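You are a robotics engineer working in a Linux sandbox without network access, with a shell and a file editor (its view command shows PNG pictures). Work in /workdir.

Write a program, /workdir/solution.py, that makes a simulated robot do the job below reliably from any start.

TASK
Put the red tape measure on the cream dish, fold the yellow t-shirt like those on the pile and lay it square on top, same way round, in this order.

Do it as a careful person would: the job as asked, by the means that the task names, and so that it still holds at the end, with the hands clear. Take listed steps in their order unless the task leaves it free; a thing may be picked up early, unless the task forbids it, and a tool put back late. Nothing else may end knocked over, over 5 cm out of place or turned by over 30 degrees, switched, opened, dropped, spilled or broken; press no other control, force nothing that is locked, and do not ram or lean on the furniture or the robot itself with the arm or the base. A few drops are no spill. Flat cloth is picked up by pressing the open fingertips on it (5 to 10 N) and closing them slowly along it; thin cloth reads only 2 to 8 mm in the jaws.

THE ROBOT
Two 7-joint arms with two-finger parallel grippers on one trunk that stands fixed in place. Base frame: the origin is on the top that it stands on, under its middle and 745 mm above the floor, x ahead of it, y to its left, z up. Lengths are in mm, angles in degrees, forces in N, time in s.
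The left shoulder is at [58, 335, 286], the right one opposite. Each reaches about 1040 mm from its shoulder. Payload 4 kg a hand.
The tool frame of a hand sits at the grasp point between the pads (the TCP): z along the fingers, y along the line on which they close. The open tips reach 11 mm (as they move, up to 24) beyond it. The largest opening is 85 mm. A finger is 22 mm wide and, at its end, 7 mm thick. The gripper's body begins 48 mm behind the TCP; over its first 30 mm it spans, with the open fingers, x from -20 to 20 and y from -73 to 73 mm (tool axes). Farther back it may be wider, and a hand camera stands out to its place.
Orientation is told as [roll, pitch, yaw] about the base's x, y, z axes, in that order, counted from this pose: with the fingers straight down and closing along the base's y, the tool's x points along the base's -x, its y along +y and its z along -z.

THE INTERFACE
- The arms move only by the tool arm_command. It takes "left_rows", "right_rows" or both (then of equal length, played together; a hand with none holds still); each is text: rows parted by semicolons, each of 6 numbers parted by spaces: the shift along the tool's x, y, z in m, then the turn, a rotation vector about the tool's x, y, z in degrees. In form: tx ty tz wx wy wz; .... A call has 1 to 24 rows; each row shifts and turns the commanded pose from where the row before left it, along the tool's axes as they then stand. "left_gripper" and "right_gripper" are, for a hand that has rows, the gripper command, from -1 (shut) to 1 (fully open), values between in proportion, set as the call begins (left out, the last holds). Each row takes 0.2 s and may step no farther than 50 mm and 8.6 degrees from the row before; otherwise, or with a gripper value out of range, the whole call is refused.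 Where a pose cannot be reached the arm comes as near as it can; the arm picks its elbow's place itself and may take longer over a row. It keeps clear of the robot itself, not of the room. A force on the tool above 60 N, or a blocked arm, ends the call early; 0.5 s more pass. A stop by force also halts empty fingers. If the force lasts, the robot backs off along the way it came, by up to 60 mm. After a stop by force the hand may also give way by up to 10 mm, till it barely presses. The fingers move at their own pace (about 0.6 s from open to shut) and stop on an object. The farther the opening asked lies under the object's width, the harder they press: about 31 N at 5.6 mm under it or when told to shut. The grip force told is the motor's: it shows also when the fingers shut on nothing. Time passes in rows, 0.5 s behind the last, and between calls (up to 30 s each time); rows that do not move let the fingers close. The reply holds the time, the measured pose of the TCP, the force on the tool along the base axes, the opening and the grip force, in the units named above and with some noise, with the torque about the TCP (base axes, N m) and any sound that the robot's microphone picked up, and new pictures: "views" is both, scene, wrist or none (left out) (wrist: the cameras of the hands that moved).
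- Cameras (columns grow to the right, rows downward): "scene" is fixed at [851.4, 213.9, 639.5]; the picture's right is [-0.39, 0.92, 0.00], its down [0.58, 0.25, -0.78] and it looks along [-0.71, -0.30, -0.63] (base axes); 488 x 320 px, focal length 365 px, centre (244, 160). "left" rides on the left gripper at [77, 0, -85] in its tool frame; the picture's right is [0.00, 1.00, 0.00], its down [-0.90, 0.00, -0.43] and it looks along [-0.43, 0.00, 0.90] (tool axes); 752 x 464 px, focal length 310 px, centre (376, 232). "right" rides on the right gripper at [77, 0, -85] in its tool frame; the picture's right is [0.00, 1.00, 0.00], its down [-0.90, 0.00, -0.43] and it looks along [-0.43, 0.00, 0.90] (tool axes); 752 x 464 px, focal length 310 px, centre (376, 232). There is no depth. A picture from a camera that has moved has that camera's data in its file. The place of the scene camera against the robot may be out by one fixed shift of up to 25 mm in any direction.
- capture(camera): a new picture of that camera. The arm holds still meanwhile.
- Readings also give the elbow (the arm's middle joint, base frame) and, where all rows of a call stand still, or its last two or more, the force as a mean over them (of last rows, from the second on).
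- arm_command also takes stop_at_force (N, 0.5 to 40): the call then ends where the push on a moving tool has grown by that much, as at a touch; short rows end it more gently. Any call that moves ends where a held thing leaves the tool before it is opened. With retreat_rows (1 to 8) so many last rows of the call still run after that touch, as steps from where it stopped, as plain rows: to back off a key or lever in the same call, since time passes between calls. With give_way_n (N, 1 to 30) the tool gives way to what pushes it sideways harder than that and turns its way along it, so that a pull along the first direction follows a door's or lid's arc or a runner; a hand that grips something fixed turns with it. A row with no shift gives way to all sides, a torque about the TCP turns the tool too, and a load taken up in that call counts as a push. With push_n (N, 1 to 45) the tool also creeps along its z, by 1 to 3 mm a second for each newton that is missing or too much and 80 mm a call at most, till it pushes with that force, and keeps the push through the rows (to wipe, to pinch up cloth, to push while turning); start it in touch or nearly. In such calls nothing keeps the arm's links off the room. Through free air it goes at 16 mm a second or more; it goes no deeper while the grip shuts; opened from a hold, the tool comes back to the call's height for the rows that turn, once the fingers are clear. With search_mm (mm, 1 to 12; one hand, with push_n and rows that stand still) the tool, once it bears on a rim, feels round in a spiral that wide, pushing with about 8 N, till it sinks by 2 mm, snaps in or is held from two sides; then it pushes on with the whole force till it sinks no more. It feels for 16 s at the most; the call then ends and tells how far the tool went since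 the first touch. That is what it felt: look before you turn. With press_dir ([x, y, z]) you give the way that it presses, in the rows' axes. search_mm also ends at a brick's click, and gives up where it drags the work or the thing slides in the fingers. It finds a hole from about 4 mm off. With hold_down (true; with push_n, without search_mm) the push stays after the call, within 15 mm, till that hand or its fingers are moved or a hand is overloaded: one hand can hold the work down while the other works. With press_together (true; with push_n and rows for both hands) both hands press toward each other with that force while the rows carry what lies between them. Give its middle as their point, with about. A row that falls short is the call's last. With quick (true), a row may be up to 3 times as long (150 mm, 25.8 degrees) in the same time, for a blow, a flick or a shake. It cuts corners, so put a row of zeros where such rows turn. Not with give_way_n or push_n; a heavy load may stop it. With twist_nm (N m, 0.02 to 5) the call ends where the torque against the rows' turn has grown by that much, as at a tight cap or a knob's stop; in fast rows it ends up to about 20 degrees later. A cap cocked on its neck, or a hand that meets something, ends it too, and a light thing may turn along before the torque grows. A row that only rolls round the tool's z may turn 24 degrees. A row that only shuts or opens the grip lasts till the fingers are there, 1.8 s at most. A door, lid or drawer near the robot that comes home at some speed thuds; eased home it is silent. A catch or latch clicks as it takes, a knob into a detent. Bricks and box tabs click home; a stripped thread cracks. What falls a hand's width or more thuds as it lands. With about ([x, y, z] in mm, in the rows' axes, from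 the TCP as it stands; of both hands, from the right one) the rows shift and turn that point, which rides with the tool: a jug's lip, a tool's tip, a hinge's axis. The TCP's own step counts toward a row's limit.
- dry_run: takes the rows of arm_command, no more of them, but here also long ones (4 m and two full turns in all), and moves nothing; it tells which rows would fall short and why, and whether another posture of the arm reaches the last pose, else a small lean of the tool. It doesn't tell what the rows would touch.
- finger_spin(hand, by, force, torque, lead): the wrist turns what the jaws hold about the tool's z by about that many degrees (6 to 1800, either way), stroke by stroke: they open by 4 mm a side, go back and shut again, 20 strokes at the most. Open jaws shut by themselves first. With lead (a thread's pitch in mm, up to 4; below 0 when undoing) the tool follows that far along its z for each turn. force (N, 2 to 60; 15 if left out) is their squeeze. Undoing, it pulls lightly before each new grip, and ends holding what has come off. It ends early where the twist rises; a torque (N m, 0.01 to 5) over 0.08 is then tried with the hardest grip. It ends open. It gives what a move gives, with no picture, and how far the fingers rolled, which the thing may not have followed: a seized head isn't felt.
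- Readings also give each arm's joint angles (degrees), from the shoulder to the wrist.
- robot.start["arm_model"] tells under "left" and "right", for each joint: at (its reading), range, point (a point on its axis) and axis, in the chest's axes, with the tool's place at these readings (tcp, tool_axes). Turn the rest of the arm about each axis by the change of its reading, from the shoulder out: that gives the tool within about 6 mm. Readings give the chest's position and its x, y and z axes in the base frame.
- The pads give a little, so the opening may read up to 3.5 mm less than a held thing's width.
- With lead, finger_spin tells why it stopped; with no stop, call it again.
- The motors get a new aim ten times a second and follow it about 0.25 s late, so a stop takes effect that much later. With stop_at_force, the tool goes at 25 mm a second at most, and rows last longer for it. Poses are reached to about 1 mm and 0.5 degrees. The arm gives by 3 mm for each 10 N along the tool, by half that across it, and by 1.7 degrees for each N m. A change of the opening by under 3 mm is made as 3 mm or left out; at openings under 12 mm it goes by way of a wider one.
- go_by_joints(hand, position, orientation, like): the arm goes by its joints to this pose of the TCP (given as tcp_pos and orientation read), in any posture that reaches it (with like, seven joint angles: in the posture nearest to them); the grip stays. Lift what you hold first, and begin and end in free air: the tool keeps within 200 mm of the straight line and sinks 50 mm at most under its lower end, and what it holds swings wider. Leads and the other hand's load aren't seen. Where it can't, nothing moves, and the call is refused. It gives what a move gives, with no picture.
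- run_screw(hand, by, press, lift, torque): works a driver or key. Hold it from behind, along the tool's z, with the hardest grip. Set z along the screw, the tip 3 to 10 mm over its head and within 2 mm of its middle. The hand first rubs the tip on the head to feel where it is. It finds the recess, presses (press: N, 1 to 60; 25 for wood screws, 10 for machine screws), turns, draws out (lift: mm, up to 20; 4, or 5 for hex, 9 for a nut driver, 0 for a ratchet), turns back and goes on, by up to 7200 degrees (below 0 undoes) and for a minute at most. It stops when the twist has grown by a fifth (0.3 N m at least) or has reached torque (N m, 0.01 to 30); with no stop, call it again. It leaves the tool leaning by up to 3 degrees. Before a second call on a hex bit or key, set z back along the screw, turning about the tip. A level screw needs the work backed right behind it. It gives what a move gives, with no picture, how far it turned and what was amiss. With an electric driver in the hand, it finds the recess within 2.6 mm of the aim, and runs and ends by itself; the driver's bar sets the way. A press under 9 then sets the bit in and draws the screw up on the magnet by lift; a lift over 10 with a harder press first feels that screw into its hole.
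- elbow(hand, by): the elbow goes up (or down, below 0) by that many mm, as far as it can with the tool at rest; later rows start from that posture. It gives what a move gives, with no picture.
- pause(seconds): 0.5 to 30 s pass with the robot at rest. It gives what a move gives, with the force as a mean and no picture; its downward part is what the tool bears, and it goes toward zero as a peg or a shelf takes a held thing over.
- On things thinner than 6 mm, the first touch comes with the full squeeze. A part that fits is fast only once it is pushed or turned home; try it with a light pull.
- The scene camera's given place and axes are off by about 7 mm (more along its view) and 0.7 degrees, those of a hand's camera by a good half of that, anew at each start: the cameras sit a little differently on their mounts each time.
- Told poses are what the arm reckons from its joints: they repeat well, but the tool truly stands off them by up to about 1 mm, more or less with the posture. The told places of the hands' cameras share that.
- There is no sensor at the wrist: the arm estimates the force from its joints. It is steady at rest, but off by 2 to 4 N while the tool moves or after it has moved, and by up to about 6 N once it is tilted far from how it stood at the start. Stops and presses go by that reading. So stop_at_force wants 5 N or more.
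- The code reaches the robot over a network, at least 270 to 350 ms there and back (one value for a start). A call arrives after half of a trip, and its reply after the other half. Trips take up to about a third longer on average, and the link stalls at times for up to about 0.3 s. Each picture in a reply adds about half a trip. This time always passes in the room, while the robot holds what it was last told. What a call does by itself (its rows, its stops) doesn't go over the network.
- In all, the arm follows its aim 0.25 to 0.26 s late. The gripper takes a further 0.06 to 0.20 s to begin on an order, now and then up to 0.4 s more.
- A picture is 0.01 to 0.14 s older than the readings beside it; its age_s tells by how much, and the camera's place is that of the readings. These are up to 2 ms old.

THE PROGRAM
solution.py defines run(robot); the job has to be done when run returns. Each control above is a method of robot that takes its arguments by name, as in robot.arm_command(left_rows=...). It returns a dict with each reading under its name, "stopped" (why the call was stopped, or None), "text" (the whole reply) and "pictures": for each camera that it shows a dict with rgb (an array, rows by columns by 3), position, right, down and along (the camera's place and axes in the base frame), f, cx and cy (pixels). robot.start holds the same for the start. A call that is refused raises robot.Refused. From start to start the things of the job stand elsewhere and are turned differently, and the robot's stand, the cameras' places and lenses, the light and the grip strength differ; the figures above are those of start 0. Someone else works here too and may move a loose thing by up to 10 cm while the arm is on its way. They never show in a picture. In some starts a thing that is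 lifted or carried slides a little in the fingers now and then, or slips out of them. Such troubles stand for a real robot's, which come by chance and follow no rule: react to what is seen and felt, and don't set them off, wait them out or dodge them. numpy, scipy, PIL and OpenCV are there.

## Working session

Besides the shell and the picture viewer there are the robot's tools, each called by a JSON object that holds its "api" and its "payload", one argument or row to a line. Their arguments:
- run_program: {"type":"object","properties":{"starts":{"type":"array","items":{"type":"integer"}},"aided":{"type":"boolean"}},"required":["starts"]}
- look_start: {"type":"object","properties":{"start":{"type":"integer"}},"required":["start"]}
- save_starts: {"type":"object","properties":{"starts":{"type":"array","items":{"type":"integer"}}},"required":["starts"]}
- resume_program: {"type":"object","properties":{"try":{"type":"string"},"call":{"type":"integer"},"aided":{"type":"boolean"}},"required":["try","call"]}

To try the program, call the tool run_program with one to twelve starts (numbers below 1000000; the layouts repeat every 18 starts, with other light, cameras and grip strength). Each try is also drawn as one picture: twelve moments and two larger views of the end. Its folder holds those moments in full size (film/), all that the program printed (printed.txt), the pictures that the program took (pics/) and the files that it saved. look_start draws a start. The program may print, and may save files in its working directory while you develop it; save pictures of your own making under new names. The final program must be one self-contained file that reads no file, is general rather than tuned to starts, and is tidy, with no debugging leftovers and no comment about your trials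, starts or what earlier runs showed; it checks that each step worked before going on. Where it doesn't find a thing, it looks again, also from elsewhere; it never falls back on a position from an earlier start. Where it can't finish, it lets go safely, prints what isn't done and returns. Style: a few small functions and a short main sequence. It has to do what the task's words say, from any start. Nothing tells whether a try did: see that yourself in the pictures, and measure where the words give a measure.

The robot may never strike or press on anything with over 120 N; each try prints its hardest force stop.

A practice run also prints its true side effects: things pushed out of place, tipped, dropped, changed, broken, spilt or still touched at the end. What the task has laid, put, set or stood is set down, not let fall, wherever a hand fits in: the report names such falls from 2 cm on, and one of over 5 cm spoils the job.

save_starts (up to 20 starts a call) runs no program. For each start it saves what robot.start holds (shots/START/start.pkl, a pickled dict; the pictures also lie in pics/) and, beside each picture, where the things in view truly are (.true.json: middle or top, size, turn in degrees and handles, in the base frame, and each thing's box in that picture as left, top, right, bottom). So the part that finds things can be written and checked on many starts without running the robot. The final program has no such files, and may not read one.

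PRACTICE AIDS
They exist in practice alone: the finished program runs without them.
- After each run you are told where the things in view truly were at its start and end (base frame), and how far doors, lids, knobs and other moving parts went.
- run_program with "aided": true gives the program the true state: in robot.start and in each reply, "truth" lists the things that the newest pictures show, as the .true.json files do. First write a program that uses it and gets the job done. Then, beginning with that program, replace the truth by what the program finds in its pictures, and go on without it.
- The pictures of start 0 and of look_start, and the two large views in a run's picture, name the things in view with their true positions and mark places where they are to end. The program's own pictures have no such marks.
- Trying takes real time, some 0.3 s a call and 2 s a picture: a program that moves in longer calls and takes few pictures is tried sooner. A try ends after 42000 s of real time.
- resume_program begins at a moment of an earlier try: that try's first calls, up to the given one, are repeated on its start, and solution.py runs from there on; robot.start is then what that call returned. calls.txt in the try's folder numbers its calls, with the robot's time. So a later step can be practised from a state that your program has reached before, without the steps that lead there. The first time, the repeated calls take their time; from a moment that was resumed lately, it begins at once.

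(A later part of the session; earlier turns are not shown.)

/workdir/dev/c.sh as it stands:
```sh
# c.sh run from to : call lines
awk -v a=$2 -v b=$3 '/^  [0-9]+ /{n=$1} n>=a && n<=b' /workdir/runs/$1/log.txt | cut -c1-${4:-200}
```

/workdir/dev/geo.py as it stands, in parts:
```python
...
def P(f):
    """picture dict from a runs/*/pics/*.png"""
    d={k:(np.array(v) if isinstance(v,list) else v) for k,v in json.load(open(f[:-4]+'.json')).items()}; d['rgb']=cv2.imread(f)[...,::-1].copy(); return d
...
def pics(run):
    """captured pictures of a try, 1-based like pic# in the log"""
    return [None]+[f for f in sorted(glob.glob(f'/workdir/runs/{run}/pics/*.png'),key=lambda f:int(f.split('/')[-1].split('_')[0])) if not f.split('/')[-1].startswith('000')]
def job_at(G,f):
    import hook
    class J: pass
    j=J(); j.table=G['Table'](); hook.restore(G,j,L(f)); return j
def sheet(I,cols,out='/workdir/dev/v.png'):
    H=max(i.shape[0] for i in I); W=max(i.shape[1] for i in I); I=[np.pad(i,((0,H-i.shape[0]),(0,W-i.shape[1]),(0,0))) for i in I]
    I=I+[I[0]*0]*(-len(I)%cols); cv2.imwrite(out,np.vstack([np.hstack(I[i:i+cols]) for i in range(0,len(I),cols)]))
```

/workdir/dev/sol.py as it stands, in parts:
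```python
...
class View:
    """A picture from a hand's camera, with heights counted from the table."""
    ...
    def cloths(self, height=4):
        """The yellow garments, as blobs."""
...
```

```bash
cd /workdir && cat dev/parts/f_things.py; bash dev/c.sh 036_start19 66 80 330 | grep -v pic; bash dev/c.sh 036_start21 64 72 330 | grep -v pic;  bash dev/c.sh 036_start22 134 139 330 | grep -v pic
```

```text
# ---------------------------------------------------------------- finding things

class Job:
    """What is known of the room."""

    def __init__(self, robot):
        self.table = Table()
        self.arms = Arms(robot, self.table)
        self.views, self.stages = [], []
        self.dish = self.home = self.parking = self.pile = self.shirt = None
        self.plus_hand = LEFT  # the hand on the +x side of the shirt as it lies face down


def locate(job, finder, name, hints=()):
    """The finder's result from straight above: at the hints, where the survey saw it, then anywhere on the table."""
    sightings = [(view.slant(found), found) for view in job.views for found in finder(view)]
    sightings = [found for _, found in sorted(sightings, key=lambda sighting: sighting[0])]
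    for spot in (*hints, *sightings[:3], *job.table.lookouts()):
        for _ in range(3):
            aim, view = spot, job.arms.look(spot)
            spot = min(finder(view), key=view.slant, default=None)
            if spot is None:
                break
            if norm(spot[:2] - aim[:2]) < 20:
                return spot
    raise Setback(f"the {name} was not found")


def locate_dish(job, *hints):
    job.dish = locate(job, View.dishes, "dish", hints)
    job.table.things["dish"] = [(*job.dish, DISH_RADIUS)]


def locate_pile(job, *hints):
    job.pile = shifted(locate(job, View.piles, "pile", hints), (0, -FOLDED_LENGTH / 2))
    job.table.things["pile"] = [(*place(job.pile, spot), 58) for spot in product((-42, 42), (55, 112, 170))]
    sides = place(job.pile, [(-HALF_WIDTH, 100), (HALF_WIDTH, 100)])
    job.plus_hand = min((LEFT, RIGHT), key=lambda hand: (norm(sides[::SIDE[hand]] - SHOULDERS[:, :2], axis=1) ** 4).sum())


def locate_shirt(job):
    """Begins with the yellowest thing that the survey saw off the pile."""
    blobs = [(np.median(view.yellowness[inside]), centroid(outline)) for view in job.views for outline, inside in view.cloths(25)
             if area(outline) > 10000 and clearance(centroid(outline), job.table.things["pile"]) > 60]
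    spot = max(blobs, key=lambda blob: blob[0], default=(0, job.table.spots(100).mean(0)))[1]
    examine(job, np.array([*spot, 0]), [(0, 0)])


def feel_table(job):
    arms, spots = job.arms, job.table.spots(30)
    spot = spots[np.argmax(np.minimum(job.table.room(spots), 110) - remoteness(LEFT, spots) - norm(spots - (380, 200), axis=1) / 20)]
    yaw = easy_yaw(LEFT, spot, 180)
    arms.approach({LEFT: pose(spot, 130, yaw)}, 40)
    arms.move({LEFT: [pose(spot, height, yaw) for height in (60, 35)]})
    arms.move({LEFT: [pose(spot, -20, yaw)]}, step=3, stop_at_force=6)
    arms.stay([LEFT], 6, push_n=6)
    if abs(arms.poses[LEFT, 2]) < 15:
        job.table.z += arms.poses[LEFT, 2]
    arms.take(arms.reading)


def calibrate(job, hand, tape):
    """Finds how the hand's camera sits on its mount: turned by half a turn, it must see a thing in the same place."""
    finder, thing = min((View.dishes, job.dish), (View.tapes, tape), key=lambda option: remoteness(hand, option[1]))
    axes, found = [], []
    for turn in (90, -90):
        job.arms.approach({hand: pose(thing, 240, heading(thing - SHOULDERS[hand, :2]) + 180 + turn)})
        view = job.arms.view(hand)
        axes.append(view.axes[:, :2].T)
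        found += [spot for spot in finder(view) if norm(spot - thing) < 30]
    if len(found) == 2:
        job.table.camera_shifts[hand] += np.linalg.pinv(axes[0] - axes[1]) @ (found[1] - found[0])


def survey(job):
    for spot, yaw in (((380, 300), 180), ((340, 270), 265), ((420, 250), 95), ((330, 150), 150)):
        job.arms.approach({hand: pose((spot[0], spot[1] * SIDE[hand]), 410, 180 + (yaw - 180) * SIDE[hand]) for hand in (LEFT, RIGHT)})
        for hand in (LEFT, RIGHT):
            job.views.append(job.arms.view(hand))
    job.table.find_edges(job.views)
    locate_pile(job)
    locate_dish(job)
    tape = locate(job, View.tapes, "tape measure")
    locate_shirt(job)
    middle, radius = cv2.minEnclosingCircle(job.shirt.outline.astype(np.float32))
    job.table.things.update(shirt=[(*middle, radius - 10)], tape=[(*tape, TAPE_RADIUS)])
    job.table.find_clutter(job.views)
    feel_table(job)
    for hand in (LEFT, RIGHT):
        calibrate(job, hand, tape)
    del job.table.things["tape"]
    return True


# ---------------------------------------------------------------- the tape measure and the dish

PUSH_FROM = 72


def hover_over(job, hand, finder, thing, offset, yaw):
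    """Holds the hand over a thing, at that offset, and returns where its own camera sees the thing."""
    job.arms.approach({hand: pose(thing + offset, HOVER, yaw)})
    seen = min(finder(job.arms.view(hand)), key=lambda found: norm(found - thing), default=None)
    if seen is None or norm(seen - thing) > 20:
        raise Setback("a thing is not where it was")
    return seen


def move_tape(job, tape):
    arms = job.arms
    options = [{hand: [pose(spot, 5, easy_yaw(hand, (tape + job.dish) / 2, yaw)) for spot in (tape, job.dish)]}
               for hand in (LEFT, RIGHT) for yaw in range(0, 360, 30)]
    (hand, (pick, drop)), = arms.easiest(options).items()
    pick[:2] = hover_over(job, hand, View.tapes, tape, 0, pick[3])
    cloth = job.table.things["pile"] + job.table.things.get("shirt", [])
    lift = 45 if clearance(np.linspace(tape, job.dish, 20), cloth).min() > TAPE_RADIUS else 90
    arms.move({hand: [pose(pick, height, pick[3]) for height in (70, 42, 30)]}, 80)
    arms.move({hand: [pose(pick, 4, pick[3])]}, stop_at_force=8)
    if arms.poses[hand, 2] > 12:
        raise Setback("the fingers came down on something")
    arms.stay([hand], 2, 40)
    if not 45 < arms.read(hand, "gripper_width") < 64:
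        raise Setback("the tape measure was missed")
    arms.holding.add(hand)
    arms.move({hand: [pose(pick, lift, pick[3]), pose(drop, lift, drop[3]), pose(drop, 38, drop[3])]}, step=30)
    arms.move({hand: [pose(drop, 3, drop[3])]}, step=3, stop_at_force=5)
    if arms.poses[hand, 2] > DISH_HEIGHT - 1:
        arms.move({hand: [pose(drop, lift, drop[3]), pose(pick, lift, pick[3]), pose(pick, 38, pick[3])]}, step=30)
        arms.move({hand: [pose(pick, 3, pick[3])]}, step=3, stop_at_force=5)
    arms.holding.clear()
    arms.stay([hand], 1, 66)


def put_tape_on_dish(job):
    locate_dish(job, job.dish)
    seen = list(job.arms.look(job.dish).tapes())
    tape = locate(job, View.tapes, "tape measure", seen)
    if norm(tape - job.dish) < DISH_RADIUS - TAPE_RADIUS - 8:
        job.table.things.pop("shirt", None)
        return True
    move_tape(job, tape)


def slide_dish(job, goal):
    """Pushes the dish over the table, with its rim between the open fingers."""
    arms = job.arms
    locate_dish(job, job.dish)
    if norm(goal - job.dish) < 18:
        return True
    way = unit(goal - job.dish)
    options = [choice for hand in (LEFT, RIGHT)
               for choice in half_turns({hand: [pose(spot - 65 * way, 9, heading(way)) for spot in (job.dish, goal)]})]
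    (hand, path), = arms.easiest(options).items()
    yaw = path[0, 3]
    behind = hover_over(job, hand, View.dishes, job.dish, -20 * way, yaw) - PUSH_FROM * way
    arms.move({hand: [pose(behind, height, yaw) for height in (100, 55, 36)]}, 60)
    arms.move({hand: [pose(behind, 9, yaw)]}, stop_at_force=8)
    if arms.poses[hand, 2] > DISH_HEIGHT - 6:
        raise Setback("the fingers came down on something")
    job.dish = goal
    arms.move({hand: [pose(goal - back * way, 9, yaw) for back in (DISH_RADIUS + 2, PUSH_FROM)]}, step=16)


  66 t=160  l:[321,420,338][0,0,180] F[2,-2,2] w85.1 q[6,-6,23,17] r:[342,205,207][0,0,-78] F[0,-1,-1] w85.1 q[52,48,-26,29] 
  67 t=163 go_by_joints r:[342,206,207][0,0,-78] F[0,0,-1] w85.1 q[61,45,-3,39] 
  69 t=166  r:[354,157,54][0,0,-78] F[0,-1,0] w60.5 q[57,50,-4,40] 
  70 t=167  r:[354,157,27][0,0,-78] F[0,1,1] w60.5 q[57,52,-4,40] stop_at_force 
  71 t=172  r:[301,403,27][0,15,-78] F[-1,0,-2] w60.5 q[66,72,-8,34]  NOTE right hand out of reach, approached as far as the arm can: row 18 (row 18: the arm would meet the other arm; short by 14.0 mm and 1.0 degrees)
Setback: an arm fell short
  72 t=173  r:[301,403,31][0,15,-78] F[0,0,-2] w60.5 q[66,72,-11,33] 
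  73 t=175  r:[301,403,32][0,15,-78] F[0,0,-2] w85.1 q[66,72,-11,33] 
  74 t=176  r:[300,399,148][5,21,-76] F[-1,-1,0] w85.1 q[64,58,-14,31]  NOTE right hand out of reach, approached as far as the arm can: row 4 (row 4: the arm would meet the other arm; short by 18.0 mm and 1.0 degrees)
== slide_dish call 74 t=176 real=201
  75 t=179  l:[322,420,338][1,-3,180] F[1,-2,2] w85.1 q[6,-3,23,17] r:[300,400,148][5,21,-76] F[-1,-1,0] w85.1 q[64,58,-14,31]  NOTE right hand out of reach, approached as far as the arm can: row 1 (row 1: the arm would meet the other arm; short by 3.0 mm and 6.0 degrees)
Setback: an arm fell short
  76 t=180  r:[300,400,152][5,21,-76] F[0,-1,-1] w85.1 q[64,58,-14,31] 
  77 t=181  r:[300,400,152][5,21,-76] F[0,-1,-1] w85.1 q[64,58,-14,31] 
  78 t=182  r:[300,399,155][6,22,-76] F[-2,-1,-1] w85.1 q[64,57,-14,31]  NOTE right hand out of reach, approached as far as the arm can: row 1 (row 1: the arm would meet the other arm; short by 11.0 mm and 1.0 degrees)
== slide_dish call 78 t=182 real=209
  79 t=185  l:[323,420,338][2,-3,180] F[1,-3,2] w85.1 q[5,-2,24,19] r:[300,399,155][6,22,-76] F[-2,-1,-1] w85.1 q[64,57,-14,31]  NOTE right hand out of reach, approached as far as the arm can: row 1 (row 1: the arm would meet the other arm; short by 3.0 mm and 6.0 degrees)
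Setback: an arm fell short
  80 t=186  r:[300,400,160][6,22,-76] F[-1,0,-1] w85.1 q[64,57,-14,31] 
  64 t=166  l:[320,420,342][0,0,180] F[-1,-1,2] w84.8 q[-1,-5,17,18] r:[357,117,211][0,0,-80] F[-1,0,1] w84.8 q[52,36,-8,40] 
  66 t=169  r:[368,65,57][0,0,-80] F[-1,0,0] w60.0 q[48,43,-6,44] 
  67 t=171  r:[368,64,32][0,0,-80] F[0,-2,1] w60.0 q[49,45,-5,43] stop_at_force 
  68 t=176  r:[312,391,30][1,13,-80] F[0,-1,0] w60.0 q[66,72,-8,31]  NOTE right hand out of reach, approached as far as the arm can: row 22 (row 22: the arm would meet the other arm; short by 12.0 mm and 0.0 degrees)
Setback: an arm fell short
  69 t=178  r:[312,390,33][1,13,-80] F[1,-1,-1] w60.0 q[65,72,-12,29] 
  70 t=179  r:[312,390,33][1,13,-80] F[1,-1,-1] w84.8 q[65,72,-12,29] 
  71 t=181  r:[311,389,136][3,18,-80] F[-2,-1,1] w84.8 q[63,60,-16,29]  NOTE right hand out of reach, approached as far as the arm can: row 4 (row 4: the arm would meet the other arm; short by 34.0 mm and 2.0 degrees)
== slide_dish call 71 t=181 real=226
  72 t=192  l:[300,465,352][0,0,-180] F[0,-2,0] w84.8 q[-5,-6,21,26] r:[316,-419,343][0,0,180] F[1,-1,1] w84.8 q[-81,46,-122,-42] 
  134 t=329  l:[265,103,350][0,0,135] F[2,0,0] w85.0 q[32,0,-15,-3] r:[320,-421,340][0,0,-180] F[0,-1,-2] w85.0 q[11,-6,27,16] 
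== unfold call 135 t=329 real=1460
-> site tail_need [496, -134, 120] 0.0
  136 t=335  l:[321,422,339][3,0,-180] F[0,0,2] w85.0 q[2,-5,23,21] r:[322,329,207][-7,1,-175] F[1,-2,0] w85.0 q[66,59,-6,-64] 
  138 t=338  r:[320,322,26][2,3,-175] F[0,2,0] w52.3 q[69,72,-3,-66]  NOTE right hand out of reach, approached as far as the arm can: row 7 (row 7: the arm would meet the other arm; short by 5.0 mm and 1.0 degrees)
Setback: an arm fell short
  139 t=339  r:[319,322,30][2,4,-174] F[-1,1,0] w52.3 q[70,71,-2,-67] 
```

```bash
cd /workdir && for a in "22 113 118" "23 108 113" "23 154 159" "27 126 131"; do set -- $a; echo "== $1"; bash dev/c.sh 036_start$1 $2 $3 380 | grep -v pic | sed -E 's/ F\[[^]]*\]//g; s/out of reach, approached as far as the arm can//'; done; for s in 22 23 27 25; do echo $s $(ls runs/036_start$s/e*.pkl | xargs -n1 basename | tr '\n' ' '); grep -E "site|parking" runs/036_start$s/log.txt | tr '\n' ';' | cut -c1-700; echo; done
```

```text
== 22
== lay_flat call 113 t=281 real=1349
-> site flat_need [496, -114, 132] 3.5
  114 t=288  l:[321,328,209][0,0,-150] w85.0 q[15,1,15,-30] r:[85,-24,207][-11,5,-88] w85.0 q[49,8,-26,26] 
  117 t=291  l:[327,324,49][1,-3,-150] w53.8 q[3,27,7,-9] r:[93,-22,54][-7,3,-87] w54.2 q[62,29,-18,13]  NOTE right hand : row 5 (row 5: the arm would meet the robot's body; short by 6.0 mm and 0.0 degrees)
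Setback: an arm fell short
  118 t=292  l:[327,324,53][2,-3,-150] w53.8 q[4,26,7,-10] r:[93,-23,59][-7,6,-88] w54.2 q[61,28,-18,14] 
== 23
  110 t=274  l:[503,7,24][2,0,84] w54.0 q[37,51,2,63] r:[323,-230,25][-1,-5,-159] w54.3 q[23,33,5,15] 
  111 t=275  l:[503,7,22][2,0,84] z21.8 w54.0 q[37,52,2,63] r:[323,-229,21][-2,-4,-159] z21.1 w54.8 q[22,34,4,16] push_n 
  112 t=277  l:[498,7,24][2,0,84] z24.2 w40.0 q[37,51,2,63] r:[321,-223,23][-3,-4,-159] z23.3 w40.0 q[22,33,3,15] push_n STOP stopped in row 2 (right hand): the held thing left the tool; the commanded pose is now the measured one
Setback: stopped in row 2 (right hand): the held thing left the tool; the commanded pose is now the measured one
  113 t=278  l:[497,7,27][2,0,84] w40.0 q[37,51,2,63] r:[321,-223,26][-2,-4,-159] w40.0 q[22,33,4,15] 
== 23
== make_room call 154 t=377 real=1851
== fold_side call 154 t=377 real=1852
  155 t=386  l:[193,193,212][0,0,50] w85.3 q[28,-9,-14,89] r:[84,-60,212][-4,0,-130] w85.3 q[52,2,-30,-29] 
  158 t=389  l:[196,186,51][9,-8,49] w44.3 q[53,27,-4,56] r:[86,-58,56][-2,-7,-130] w44.0 q[62,30,-22,-43]  NOTE right hand : row 5 (row 5: the arm would meet the robot's body; short by 5.0 mm and 0.0 degrees)
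Setback: an arm fell short
  159 t=391  l:[195,186,55][9,-8,49] w44.3 q[53,26,-4,56] r:[86,-57,60][-2,-7,-130] w44.0 q[62,29,-22,-43] 
== 27
== make_room call 126 t=313 real=1492
== fold_side call 126 t=313 real=1493
  127 t=319  l:[211,186,214][0,0,-136] w85.2 q[16,-7,-24,-82] r:[90,-51,215][-1,-1,-136] w84.9 q[53,5,-32,-41] 
  130 t=323  l:[217,185,47][-4,-11,-136] w44.4 q[10,30,-26,-88] r:[92,-52,54][2,-4,-136] w44.4 q[67,30,-20,-60]  NOTE right hand : row 6 (row 6: the arm would meet the robot's body; short by 6.0 mm and 0.0 degrees)
Setback: an arm fell short
  131 t=324  l:[219,186,51][-5,-13,-135] w44.4 q[5,31,-29,-85] r:[92,-52,59][2,-4,-136] w44.4 q[66,29,-21,-60] 
22 e024.pkl e113.pkl e124.pkl e135.pkl e145.pkl e156.pkl e167.pkl e195.pkl e213.pkl e231.pkl
-> site tail_need [553, -87, 140] 0.0;-> site hem_out_need [79, 203, 330] 0.2;-> site flat_need [496, -114, 132] 3.5;-> site tail_need [416, -174, 120] 0.0;-> site hem_out_need [79, 203, 330] 0.2;-> site flat_need [496, -114, 132] 3.5;-> site tail_need [602, 90, 180] 0.0;-> site hem_out_need [103, 171, 318] 2.7;-> site flat_need [497, 83, 232] 9.7;-> parking [317, 269] [390, 495];-> site tail_need [496, -134, 120] 0.0;-> site hem_out_need [79, 203, 330] 0.2;-> site flat_need [496, -114, 132] 3.5;-> site flat_need [496, -114, 132] 3.5;-> site tail_need [496, -134, 120] 0.0;-> site flat_need [496, -114, 132] 3.5;-> site flat_need [496, -114, 132] 3.5;-> site tail_need [496, -134, 120] 0.0;-> s

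23 e024.pkl e106.pkl e121.pkl e139.pkl e154.pkl e165.pkl e176.pkl e207.pkl e225.pkl e245.pkl
-> site tail_need [473, -127, 140] 0.0;-> site hem_out_need [63, 167, 324] 6.3;-> site flat_need [468, 102, 234] 13.1;-> site tail_need [376, -214, 120] 0.0;-> site hem_out_need [63, 167, 324] 6.3;-> site flat_need [468, 102, 234] 13.1;-> site tail_need [308, -310, 114] 0.0;-> site hem_out_need [-61, 19, 329] 149.7;-> site flat_need [449, -235, 144] 106.4;-> parking [328, 52] [225, 360];-> site tail_need [416, -174, 120] 0.0;-> site hem_out_need [63, 167, 324] 6.3;-> site flat_need [468, 102, 234] 13.1;-> site flat_need [468, 102, 234] 13.1;-> site tail_need [416, -174, 120] 0.0;-> site hem_out_need [63, 167, 324] 6.3;-> site hem_out_need [63, 167, 324] 6.3;-> site flat_need [468, 102, 234] 

27 e024.pkl e093.pkl e111.pkl e126.pkl e137.pkl e150.pkl e181.pkl e201.pkl e231.pkl e251.pkl
-> site tail_need [416, -174, 120] 0.0;-> site hem_out_need [78, 263, 334] 0.2;-> site flat_need [513, -59, 136] 5.9;-> site tail_need [147, -87, 40] 0.0;-> site hem_out_need [78, 263, 334] 0.2;-> site flat_need [513, -59, 136] 5.9;-> site tail_need [473, -167, 140] 0.0;-> site hem_out_need [143, 267, 322] 1.2;-> site flat_need [497, 91, 230] 10.8;-> parking [253, 256] [253, 256];-> site tail_need [473, -167, 140] 0.0;-> site hem_out_need [143, 267, 322] 1.2;-> site flat_need [497, 91, 230] 10.8;-> site tail_need [473, -167, 140] 0.0;-> site hem_out_need [143, 267, 322] 1.2;-> site hem_out_need [143, 267, 322] 1.2;-> site tail_need [473, -167, 140] 0.0;-> site hem_out_need [143, 267, 322] 1.

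25 e025.pkl e095.pkl e115.pkl e134.pkl e152.pkl e165.pkl e198.pkl e215.pkl e244.pkl e262.pkl
-> site tail_need [243, -503, 90] 0.0;-> site hem_out_need [-50, -266, 0] 48.3;-> site flat_need [328, 202, 255] 49.8;-> site tail_need [243, -503, 90] 0.0;-> site hem_out_need [-50, -266, 0] 48.3;-> site flat_need [328, -202, 105] 49.8;-> site tail_need [243, -503, 90] 0.0;-> site hem_out_need [-50, -266, 0] 48.3;-> site flat_need [340, -222, 104] 60.5;-> parking [41, 174] [41, 174];-> site tail_need [243, -503, 90] 0.0;-> site hem_out_need [-50, -266, 0] 48.3;-> site hem_out_need [-50, -266, 0] 48.3;-> site tail_need [243, -503, 90] 0.0;-> site tail_need [243, -503, 90] 0.0;-> site tail_need [243, -503, 90] 0.0;-> site tail_need [243, -503, 90] 0.0;-> site hem_out_need [-50, -266, 0] 48.3;
```

```bash
cd /workdir && R=340 python3 dev/ex.py 4 1.8 036_22:e113 036_23:e106,e139,e154 036_27:e093,e111,e126 036_25:e095,e115,e134,e198,e244
```

```text
(no output)
```

View /workdir/dev/v.png

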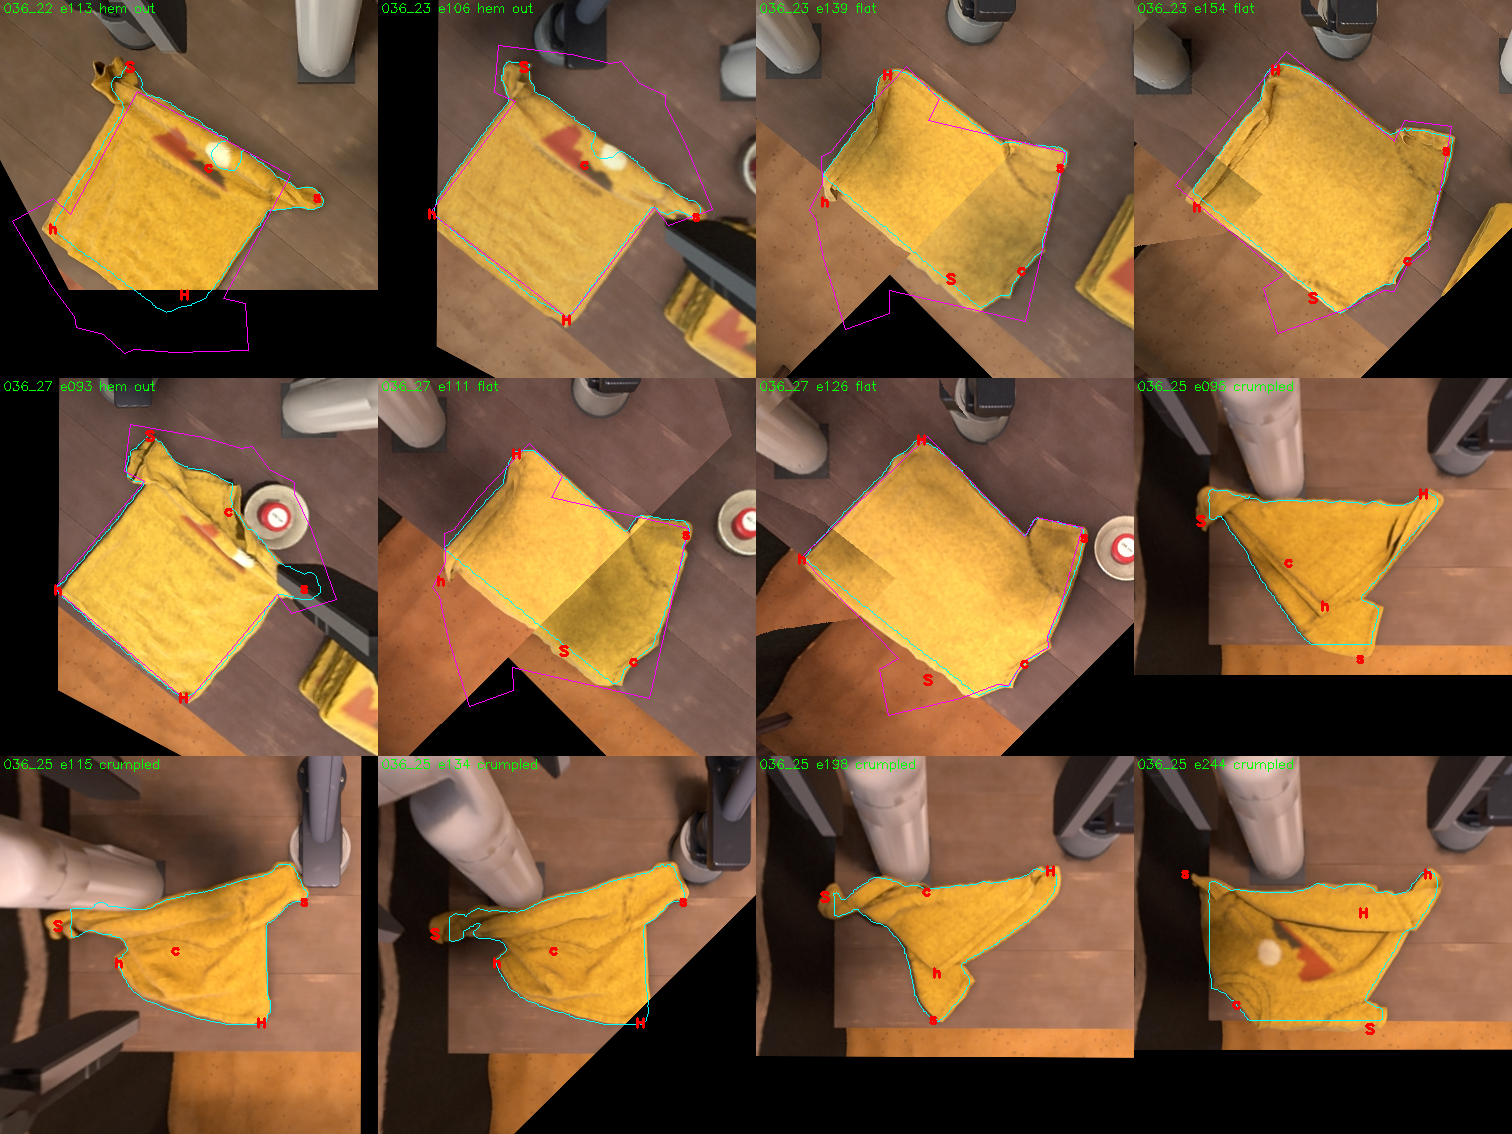

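```bash
cd /workdir && cat dev/parts/b_vision.py; for d in runs/036*; do echo $d $(stat -c %y $d/s000* | cut -c12-19) $(stat -c %y $d/log.txt | cut -c12-19) $(grep real= $d/log.txt | tail -1 | sed 's/.*t=/t=/'); done; bash dev/c.sh 036_start22 104 113 150; python3 -c "
import pickle
s=pickle.load(open('shots/0/start.pkl','rb'))
m=s['arm_model']['left']
print([j['range'] for j in (m['joints'] if 'joints' in m else [v for v in m.values() if isinstance(v,dict)])])"
```

```text
# ---------------------------------------------------------------- pictures

def disc(radius):
    return cv2.getStructuringElement(cv2.MORPH_ELLIPSE, (2 * radius + 1, 2 * radius + 1))


def grown(mask, radius):
    return cv2.dilate(mask.astype(np.uint8), disc(radius)) > 0


def rings(mask):
    """The rim of each patch of the mask, as indices."""
    return [tuple(ring[:, 0, ::-1].T) for ring in cv2.findContours(mask.astype(np.uint8), cv2.RETR_EXTERNAL, cv2.CHAIN_APPROX_NONE)[0]]


def unshaded(image):
    """The image rebuilt from its sharp edges alone, which takes soft shadows out."""
    across, down = np.diff(image, axis=1, append=image[:, -1:]), np.diff(image, axis=0, append=image[-1:])
    sharp = grown(np.hypot(across, down) > 0.06, 1)
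    source = np.diff(across * sharp, axis=1, prepend=0) + np.diff(down * sharp, axis=0, prepend=0)
    rows, columns = (2 * np.cos(np.pi * np.arange(n) / n) - 2 for n in image.shape)
    laplace = rows[:, None] + columns
    laplace[0, 0] = 1
    return idctn(dctn(source) / laplace)


def past_fingers(shape):
    """The pixels of a hand's camera that the open fingers do not hide."""
    half = np.array([(2, 2), (2, 385), (100, 345), (170, 312), (228, 268), (290, 268), (290, 350), (268, 415)])
    polygon = np.vstack([half, (half * [-1, 1] + [shape[1] - 1, 0])[::-1]])
    return cv2.fillPoly(np.zeros(shape, np.uint8), [polygon.astype(np.int32)], 1) > 0


class View:
    """A picture from a hand's camera, with heights counted from the table."""

    def __init__(self, picture, hand, table):
        self.hand, self.table, self.position = hand, table, np.array(picture["position"])
        self.axes = np.array([picture["right"], picture["down"], picture["along"]])
        self.focal, self.centre = picture["f"], np.array([picture["cx"], picture["cy"]]) - 0.5
        self.rgb = picture["rgb"]
        red, green, blue = cv2.split(np.log(cv2.GaussianBlur(self.rgb.astype(np.float32), (0, 0), 1.3) + 3))
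        self.redness, self.yellowness = red - green, green - blue
        self.paleness, self.cloth = blue, unshaded(2 * green - blue)
        self.ground = self.at_height(np.dstack(np.indices(red.shape)[::-1]), 0)
        self.clear = past_fingers(red.shape)

    @property
    def eye(self):
        return self.position + self.table.camera_shifts[self.hand] @ self.axes - [0, 0, self.table.z]

    def at_height(self, pixels, height):
        rays = (pixels - self.centre) / self.focal @ self.axes[:2] + self.axes[2]
        return self.eye[:2] + rays[..., :2] * (height - self.eye[2]) / np.minimum(rays[..., 2:], -0.01)

    def sample(self, image, points, height=0):
        """The image's values at a grid of places, and 0 where they are out of view."""
        ahead = (points - self.eye[:2]) @ self.axes[:, :2].T + (height - self.eye[2]) * self.axes[:, 2]
        pixels = self.centre + self.focal * ahead[..., :2] / np.maximum(ahead[..., 2:], 1)
        return cv2.remap(image.astype(np.float32), pixels.astype(np.float32), None, cv2.INTER_LINEAR)

    def slant(self, points):
        return norm(points[..., :2] - self.eye[:2], axis=-1) / self.eye[2]

    def on_table(self):
        return self.clear & (self.table.margin(self.ground) > 3)

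    def wood(self, image, percentile):
        """The image's value on the bare top."""
        warm = self.on_table() & (self.redness + self.yellowness > 0.4) & (self.rgb[..., 0] > 40)
        return np.percentile(image[warm], percentile) if warm.any() else np.inf

    def blobs(self, mask, height, least_area):
        """For each patch of the mask on the table: its outline at that height, and its pixels."""
        mask = cv2.morphologyEx((mask & self.on_table()).astype(np.uint8), cv2.MORPH_OPEN, disc(2))
        for contour in cv2.findContours(mask, cv2.RETR_EXTERNAL, cv2.CHAIN_APPROX_NONE)[0]:
            outline = self.at_height(contour[:, 0], height)
            if area(outline) > least_area:
                yield outline, cv2.drawContours(np.zeros_like(mask), [contour], 0, 1, -1) > 0

    def red(self):
        """The pixels of the tape measure, and of the red rock printed on the shirts' fronts."""
        redder, yellower = (image - self.wood(image, 30) for image in (self.redness, self.yellowness))
        return (redder > np.maximum(0.4, yellower / 2)) & self.on_table()

    def rock(self, cloth):
        """The pixels of a shirt that belong to the rock in its print."""
        return cloth & (self.redness > np.median(self.redness[cloth]) + 0.33)

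    def cloths(self, height=4):
        """The yellow garments, as blobs."""
        level, red = self.cloth - self.wood(self.cloth, 12), grown(self.red(), 4)
        for _, inside in self.blobs((level > 0.55) & (self.yellowness > 0.55), height, 2500):
            around = grown(inside, 3)
            ring = grown(inside, 14) & ~around & self.on_table()
            wood = np.median(level[ring]) if ring.any() else 0
            cut = wood + min((np.median(level[inside]) - wood) / 2, 0.7)
            yellow = self.yellowness > 0.6 * np.median(self.yellowness[inside])
            hull = cv2.fillConvexPoly(np.zeros(inside.shape, np.uint8), cv2.convexHull(cv2.findNonZero(inside.astype(np.uint8))), 1)
            yield from self.blobs(around & yellow & (level > cut) | red & (hull > 0), height, 2500)

    def rounds(self, image, radius, height, least_step):
        """The middle of the round thing of that size, if there is one, at whose rim the image steps down all around."""
        cell, band = 2.0, 7
        grid = self.eye[:2] + np.dstack(np.mgrid[-500:500:cell, -500:500:cell])
        plan, offsets = self.sample(image, grid, height), cell * np.dstack(np.mgrid[-34:35, -34:35])
        rim, sectors, steps = norm(offsets, axis=-1) - radius, heading(offsets) % 360 // 30, []
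        for sector in range(12):
            inner, outer = ((sectors == sector) & (np.abs(rim - side * band / 2) < band / 2) for side in (-1, 1))
            steps.append(cv2.filter2D(plan, -1, inner / inner.sum() - outer / outer.sum()))
        whole = ~grown(self.sample(self.clear, grid, height) < 0.5, int(radius / cell)) & (self.table.margin(grid) > 0)
        step = np.sort(steps, 0)[1:7].mean(0) * whole * (clearance(grid, FEET + self.table.things.get("pile", [])) > radius - 10)
        return [grid[step == step.max()][0]] if step.max() > least_step else []

    def tapes(self):
        return self.rounds(self.redness + (self.paleness - self.yellowness.clip(max=0.7)) / 4, TAPE_RADIUS, TAPE_HEIGHT - 5, 0.15)

    def dishes(self):
        return self.rounds(self.paleness, DISH_RADIUS, DISH_HEIGHT - 1, 0.33)

    def piles(self):
        """Each folded shirt that lies face up: its middle, and the heading away from its collar."""
        for outline, inside in self.cloths(PILE_HEIGHT - 8):
            rock = np.argwhere(self.rock(inside))[:, ::-1]
            if len(rock) > 30 and 25000 < area(outline) < 70000:
                guess = heading(self.at_height(rock, PILE_HEIGHT).mean(0) - centroid(outline)) + 45
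                frame, agreement = fit(self.table, outline, garment(PACKET_SIDE, PACKET_SIDE), guess + np.array([-20, 0, 20]))
                if agreement > 0.5:
                    yield shifted(frame, (0, FOLDED_LENGTH / 2))


class Chart:
    """A plan of the cloth on the table; each cell is taken from the view that sees it most steeply."""

    def __init__(self, table):
        self.grid = np.dstack(np.mgrid[-200:1000:2.0, -900:900:2.0])
        self.beside_pile = clearance(self.grid, table.things["pile"]) > 12
        self.slant = np.where(table.margin(self.grid) > 3, np.inf, 0)
        self.cloth, self.print = np.zeros((2, *self.slant.shape), np.uint8)

    def add(self, view, height):
        cloth, rock = np.zeros((2, *view.clear.shape), bool)
        for _, inside in view.cloths():
            cloth |= inside
            rock |= view.rock(inside)
        slant = view.slant(self.grid)
        better = (view.sample(view.clear, self.grid, height) > 0.9) & (slant < np.minimum(self.slant, 0.9))
        self.slant[better] = slant[better]
        for plan, mask in ((self.cloth, cloth), (self.print, rock)):
            plan[better] = (self.beside_pile & (view.sample(mask, self.grid, height) > 0.5))[better]

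    def garment_near(self, spot):
        """Its outline, those points of it that border on what was not seen, and whether its print shows."""
        cloth = cv2.morphologyEx(self.cloth, cv2.MORPH_OPEN, disc(2))
        large = [ring for ring in rings(cloth) if area(self.grid[ring]) > 12000]
        if not large:
            return None, [], False
        ring = max(large, key=lambda ring: depth_in(self.grid[ring], spot))
        return self.grid[ring], self.grid[ring][grown(self.slant == np.inf, 2)[ring]], self.print.sum() > 100


runs/036_start18 09:02:36 09:47:00 t=440 real=2138
runs/036_start19 09:01:54 09:49:04 t=473 real=2252
runs/036_start20 09:01:57 09:59:27 t=594 real=3450
runs/036_start21 09:01:54 09:49:00 t=516 real=2815
runs/036_start22 09:02:39 09:51:57 t=562 real=2958
runs/036_start23 09:02:39 09:57:24 t=592 real=3286
runs/036_start25 09:01:55 10:27:33 t=636 real=5137
runs/036_start27 09:02:39 09:56:57 t=607 real=3258
runs/036_start28 09:01:57 09:56:40 t=598 real=3283
runs/036_start31 09:01:57 09:47:39 t=498 real=2732
runs/036_start33 09:02:36 09:48:09 t=416 real=2265
runs/036_start35 09:02:44 09:46:15 t=413 real=1946
  104 t=254  l:[495,152,387][0,0,-120] F[0,0,0] w2.3 q[54,28,58,-63] r:[334,-128,389][0,0,-119] F[0,1,-2] w2.3 q[21,4,-17,23] 
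  105 t=257  l:[521,202,389][0,0,-120] F[-1,-3,1] w2.3 q[46,28,57,-57] r:[307,-176,390][0,0,-120] F[2,3,0] w2.3 q[17,-3,-14,29] stop_at_force 
  106 t=262  l:[328,307,27][-1,-8,-119] F[1,-3,5] w2.3 q[22,36,34,-1] r:[120,-58,27][0,-4,-119] F[3,0,5] w2.3 q[69,33,-10,-31] 
  107 t=265  l:[325,307,28][-1,-8,-119] F[1,0,1] w28.5 q[22,36,34,-1] r:[119,-57,29][0,-4,-120] F[0,0,0] w27.7 q[69,33,-10,-31] 
  108 t=267  l:[289,330,125][-1,-8,-119] F[0,0,2] w28.5 q[35,16,53,-23] r:[86,-37,125][-11,-9,-119] F[0,-1,-1] w27.7 q[48,23,-30,-15] 
  109 t=272  l:[320,420,340][0,0,180] F[1,0,0] w85.0 q[72,-25,63,-13] r:[341,56,347][0,0,-135] F[0,0,0] w85.0 q[46,24,-12,-13] 
  110 t=276 go_by_joints l:[320,420,339][0,0,180] F[1,-1,1] w85.0 q[12,-6,28,15] 
  111 pic#34 right
  112 t=281  l:[322,303,350][0,0,180] F[1,1,0] w85.0 q[20,-7,13,-7] r:[321,-420,342][0,0,-180] F[-1,0,-1] w85.0 q[5,-6,22,16] 
  113 pic#35 left
-> shirt hem out [576, -73, 151] agree 0.00 hem 7.6 area 99 open 0.7 pic#35 [[-171,134],[91,143],[219,414],[-190,456]]
== lay_flat call 113 t=281 real=1349
-> site flat_need [496, -114, 132] 3.5
[]
```

```bash
cd /workdir && python3 - <<'E'
import sys; sys.path.insert(0,'dev')
import sol
from sol import *
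from geo import *
j=job_at(vars(sol),'runs/036_start22/e113.pkl'); F=pics('036_start22'); I=[]
print(j.table.camera_shifts, j.table.z)
for n,h in ((34,1),(35,0)):
    v=View(P(F[n]),h,j.table); im=v.rgb[...,::-1].copy()
    for o,ins in v.cloths():
        cv2.drawContours(im,cv2.findContours(ins.astype(np.uint8),0,1)[0],-1,(255,255,0),1)
    I.append(im)
sheet(I,2)
import pickle
s=pickle.load(open('shots/0/start.pkl','rb'))
print(str(s['arm_model']['left'])[:1200])
E
```

```text
[[-0.50149743 -1.23438038 -0.5915475 ]
 [ 2.41358247 -0.87267605 -0.41975198]] -4.499853783786968
{'at': [-17.45, 27.93, -48.06, 86.29, 21.1, 75.14, 147.24], 'range': [[-175.0, 175.0], [-126.0, 126.0], [-175.0, 175.0], [2.0, 145.0], [-175.0, 175.0], [-117.0, 117.0], [-175.0, 175.0]], 'point': [[60.0, 330.0, -128.3], [58.4, 335.1, 0.0], [150.5, 370.8, 185.9], [241.8, 395.0, 374.0], [408.6, 280.8, 323.0], [494.7, 225.3, 296.0], [494.8, 225.0, 128.5]], 'axis': [[0.0, 0.0, -1.0], [-0.2999, 0.954, 0.0], [0.4468, 0.1405, 0.8835], [0.4265, 0.8347, -0.3484], [0.8137, -0.5223, -0.2552], [0.5401, 0.8416, -0.0003], [0.0009, -0.001, -1.0]], 'slides': [False, False, False, False, False, False, False], 'tcp': [494.9, 224.9, -13.5], 'tool_axes': [[-1.0, -0.0012, -0.0009], [-0.0012, 1.0, -0.001], [0.0009, -0.001, -1.0]]}
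```

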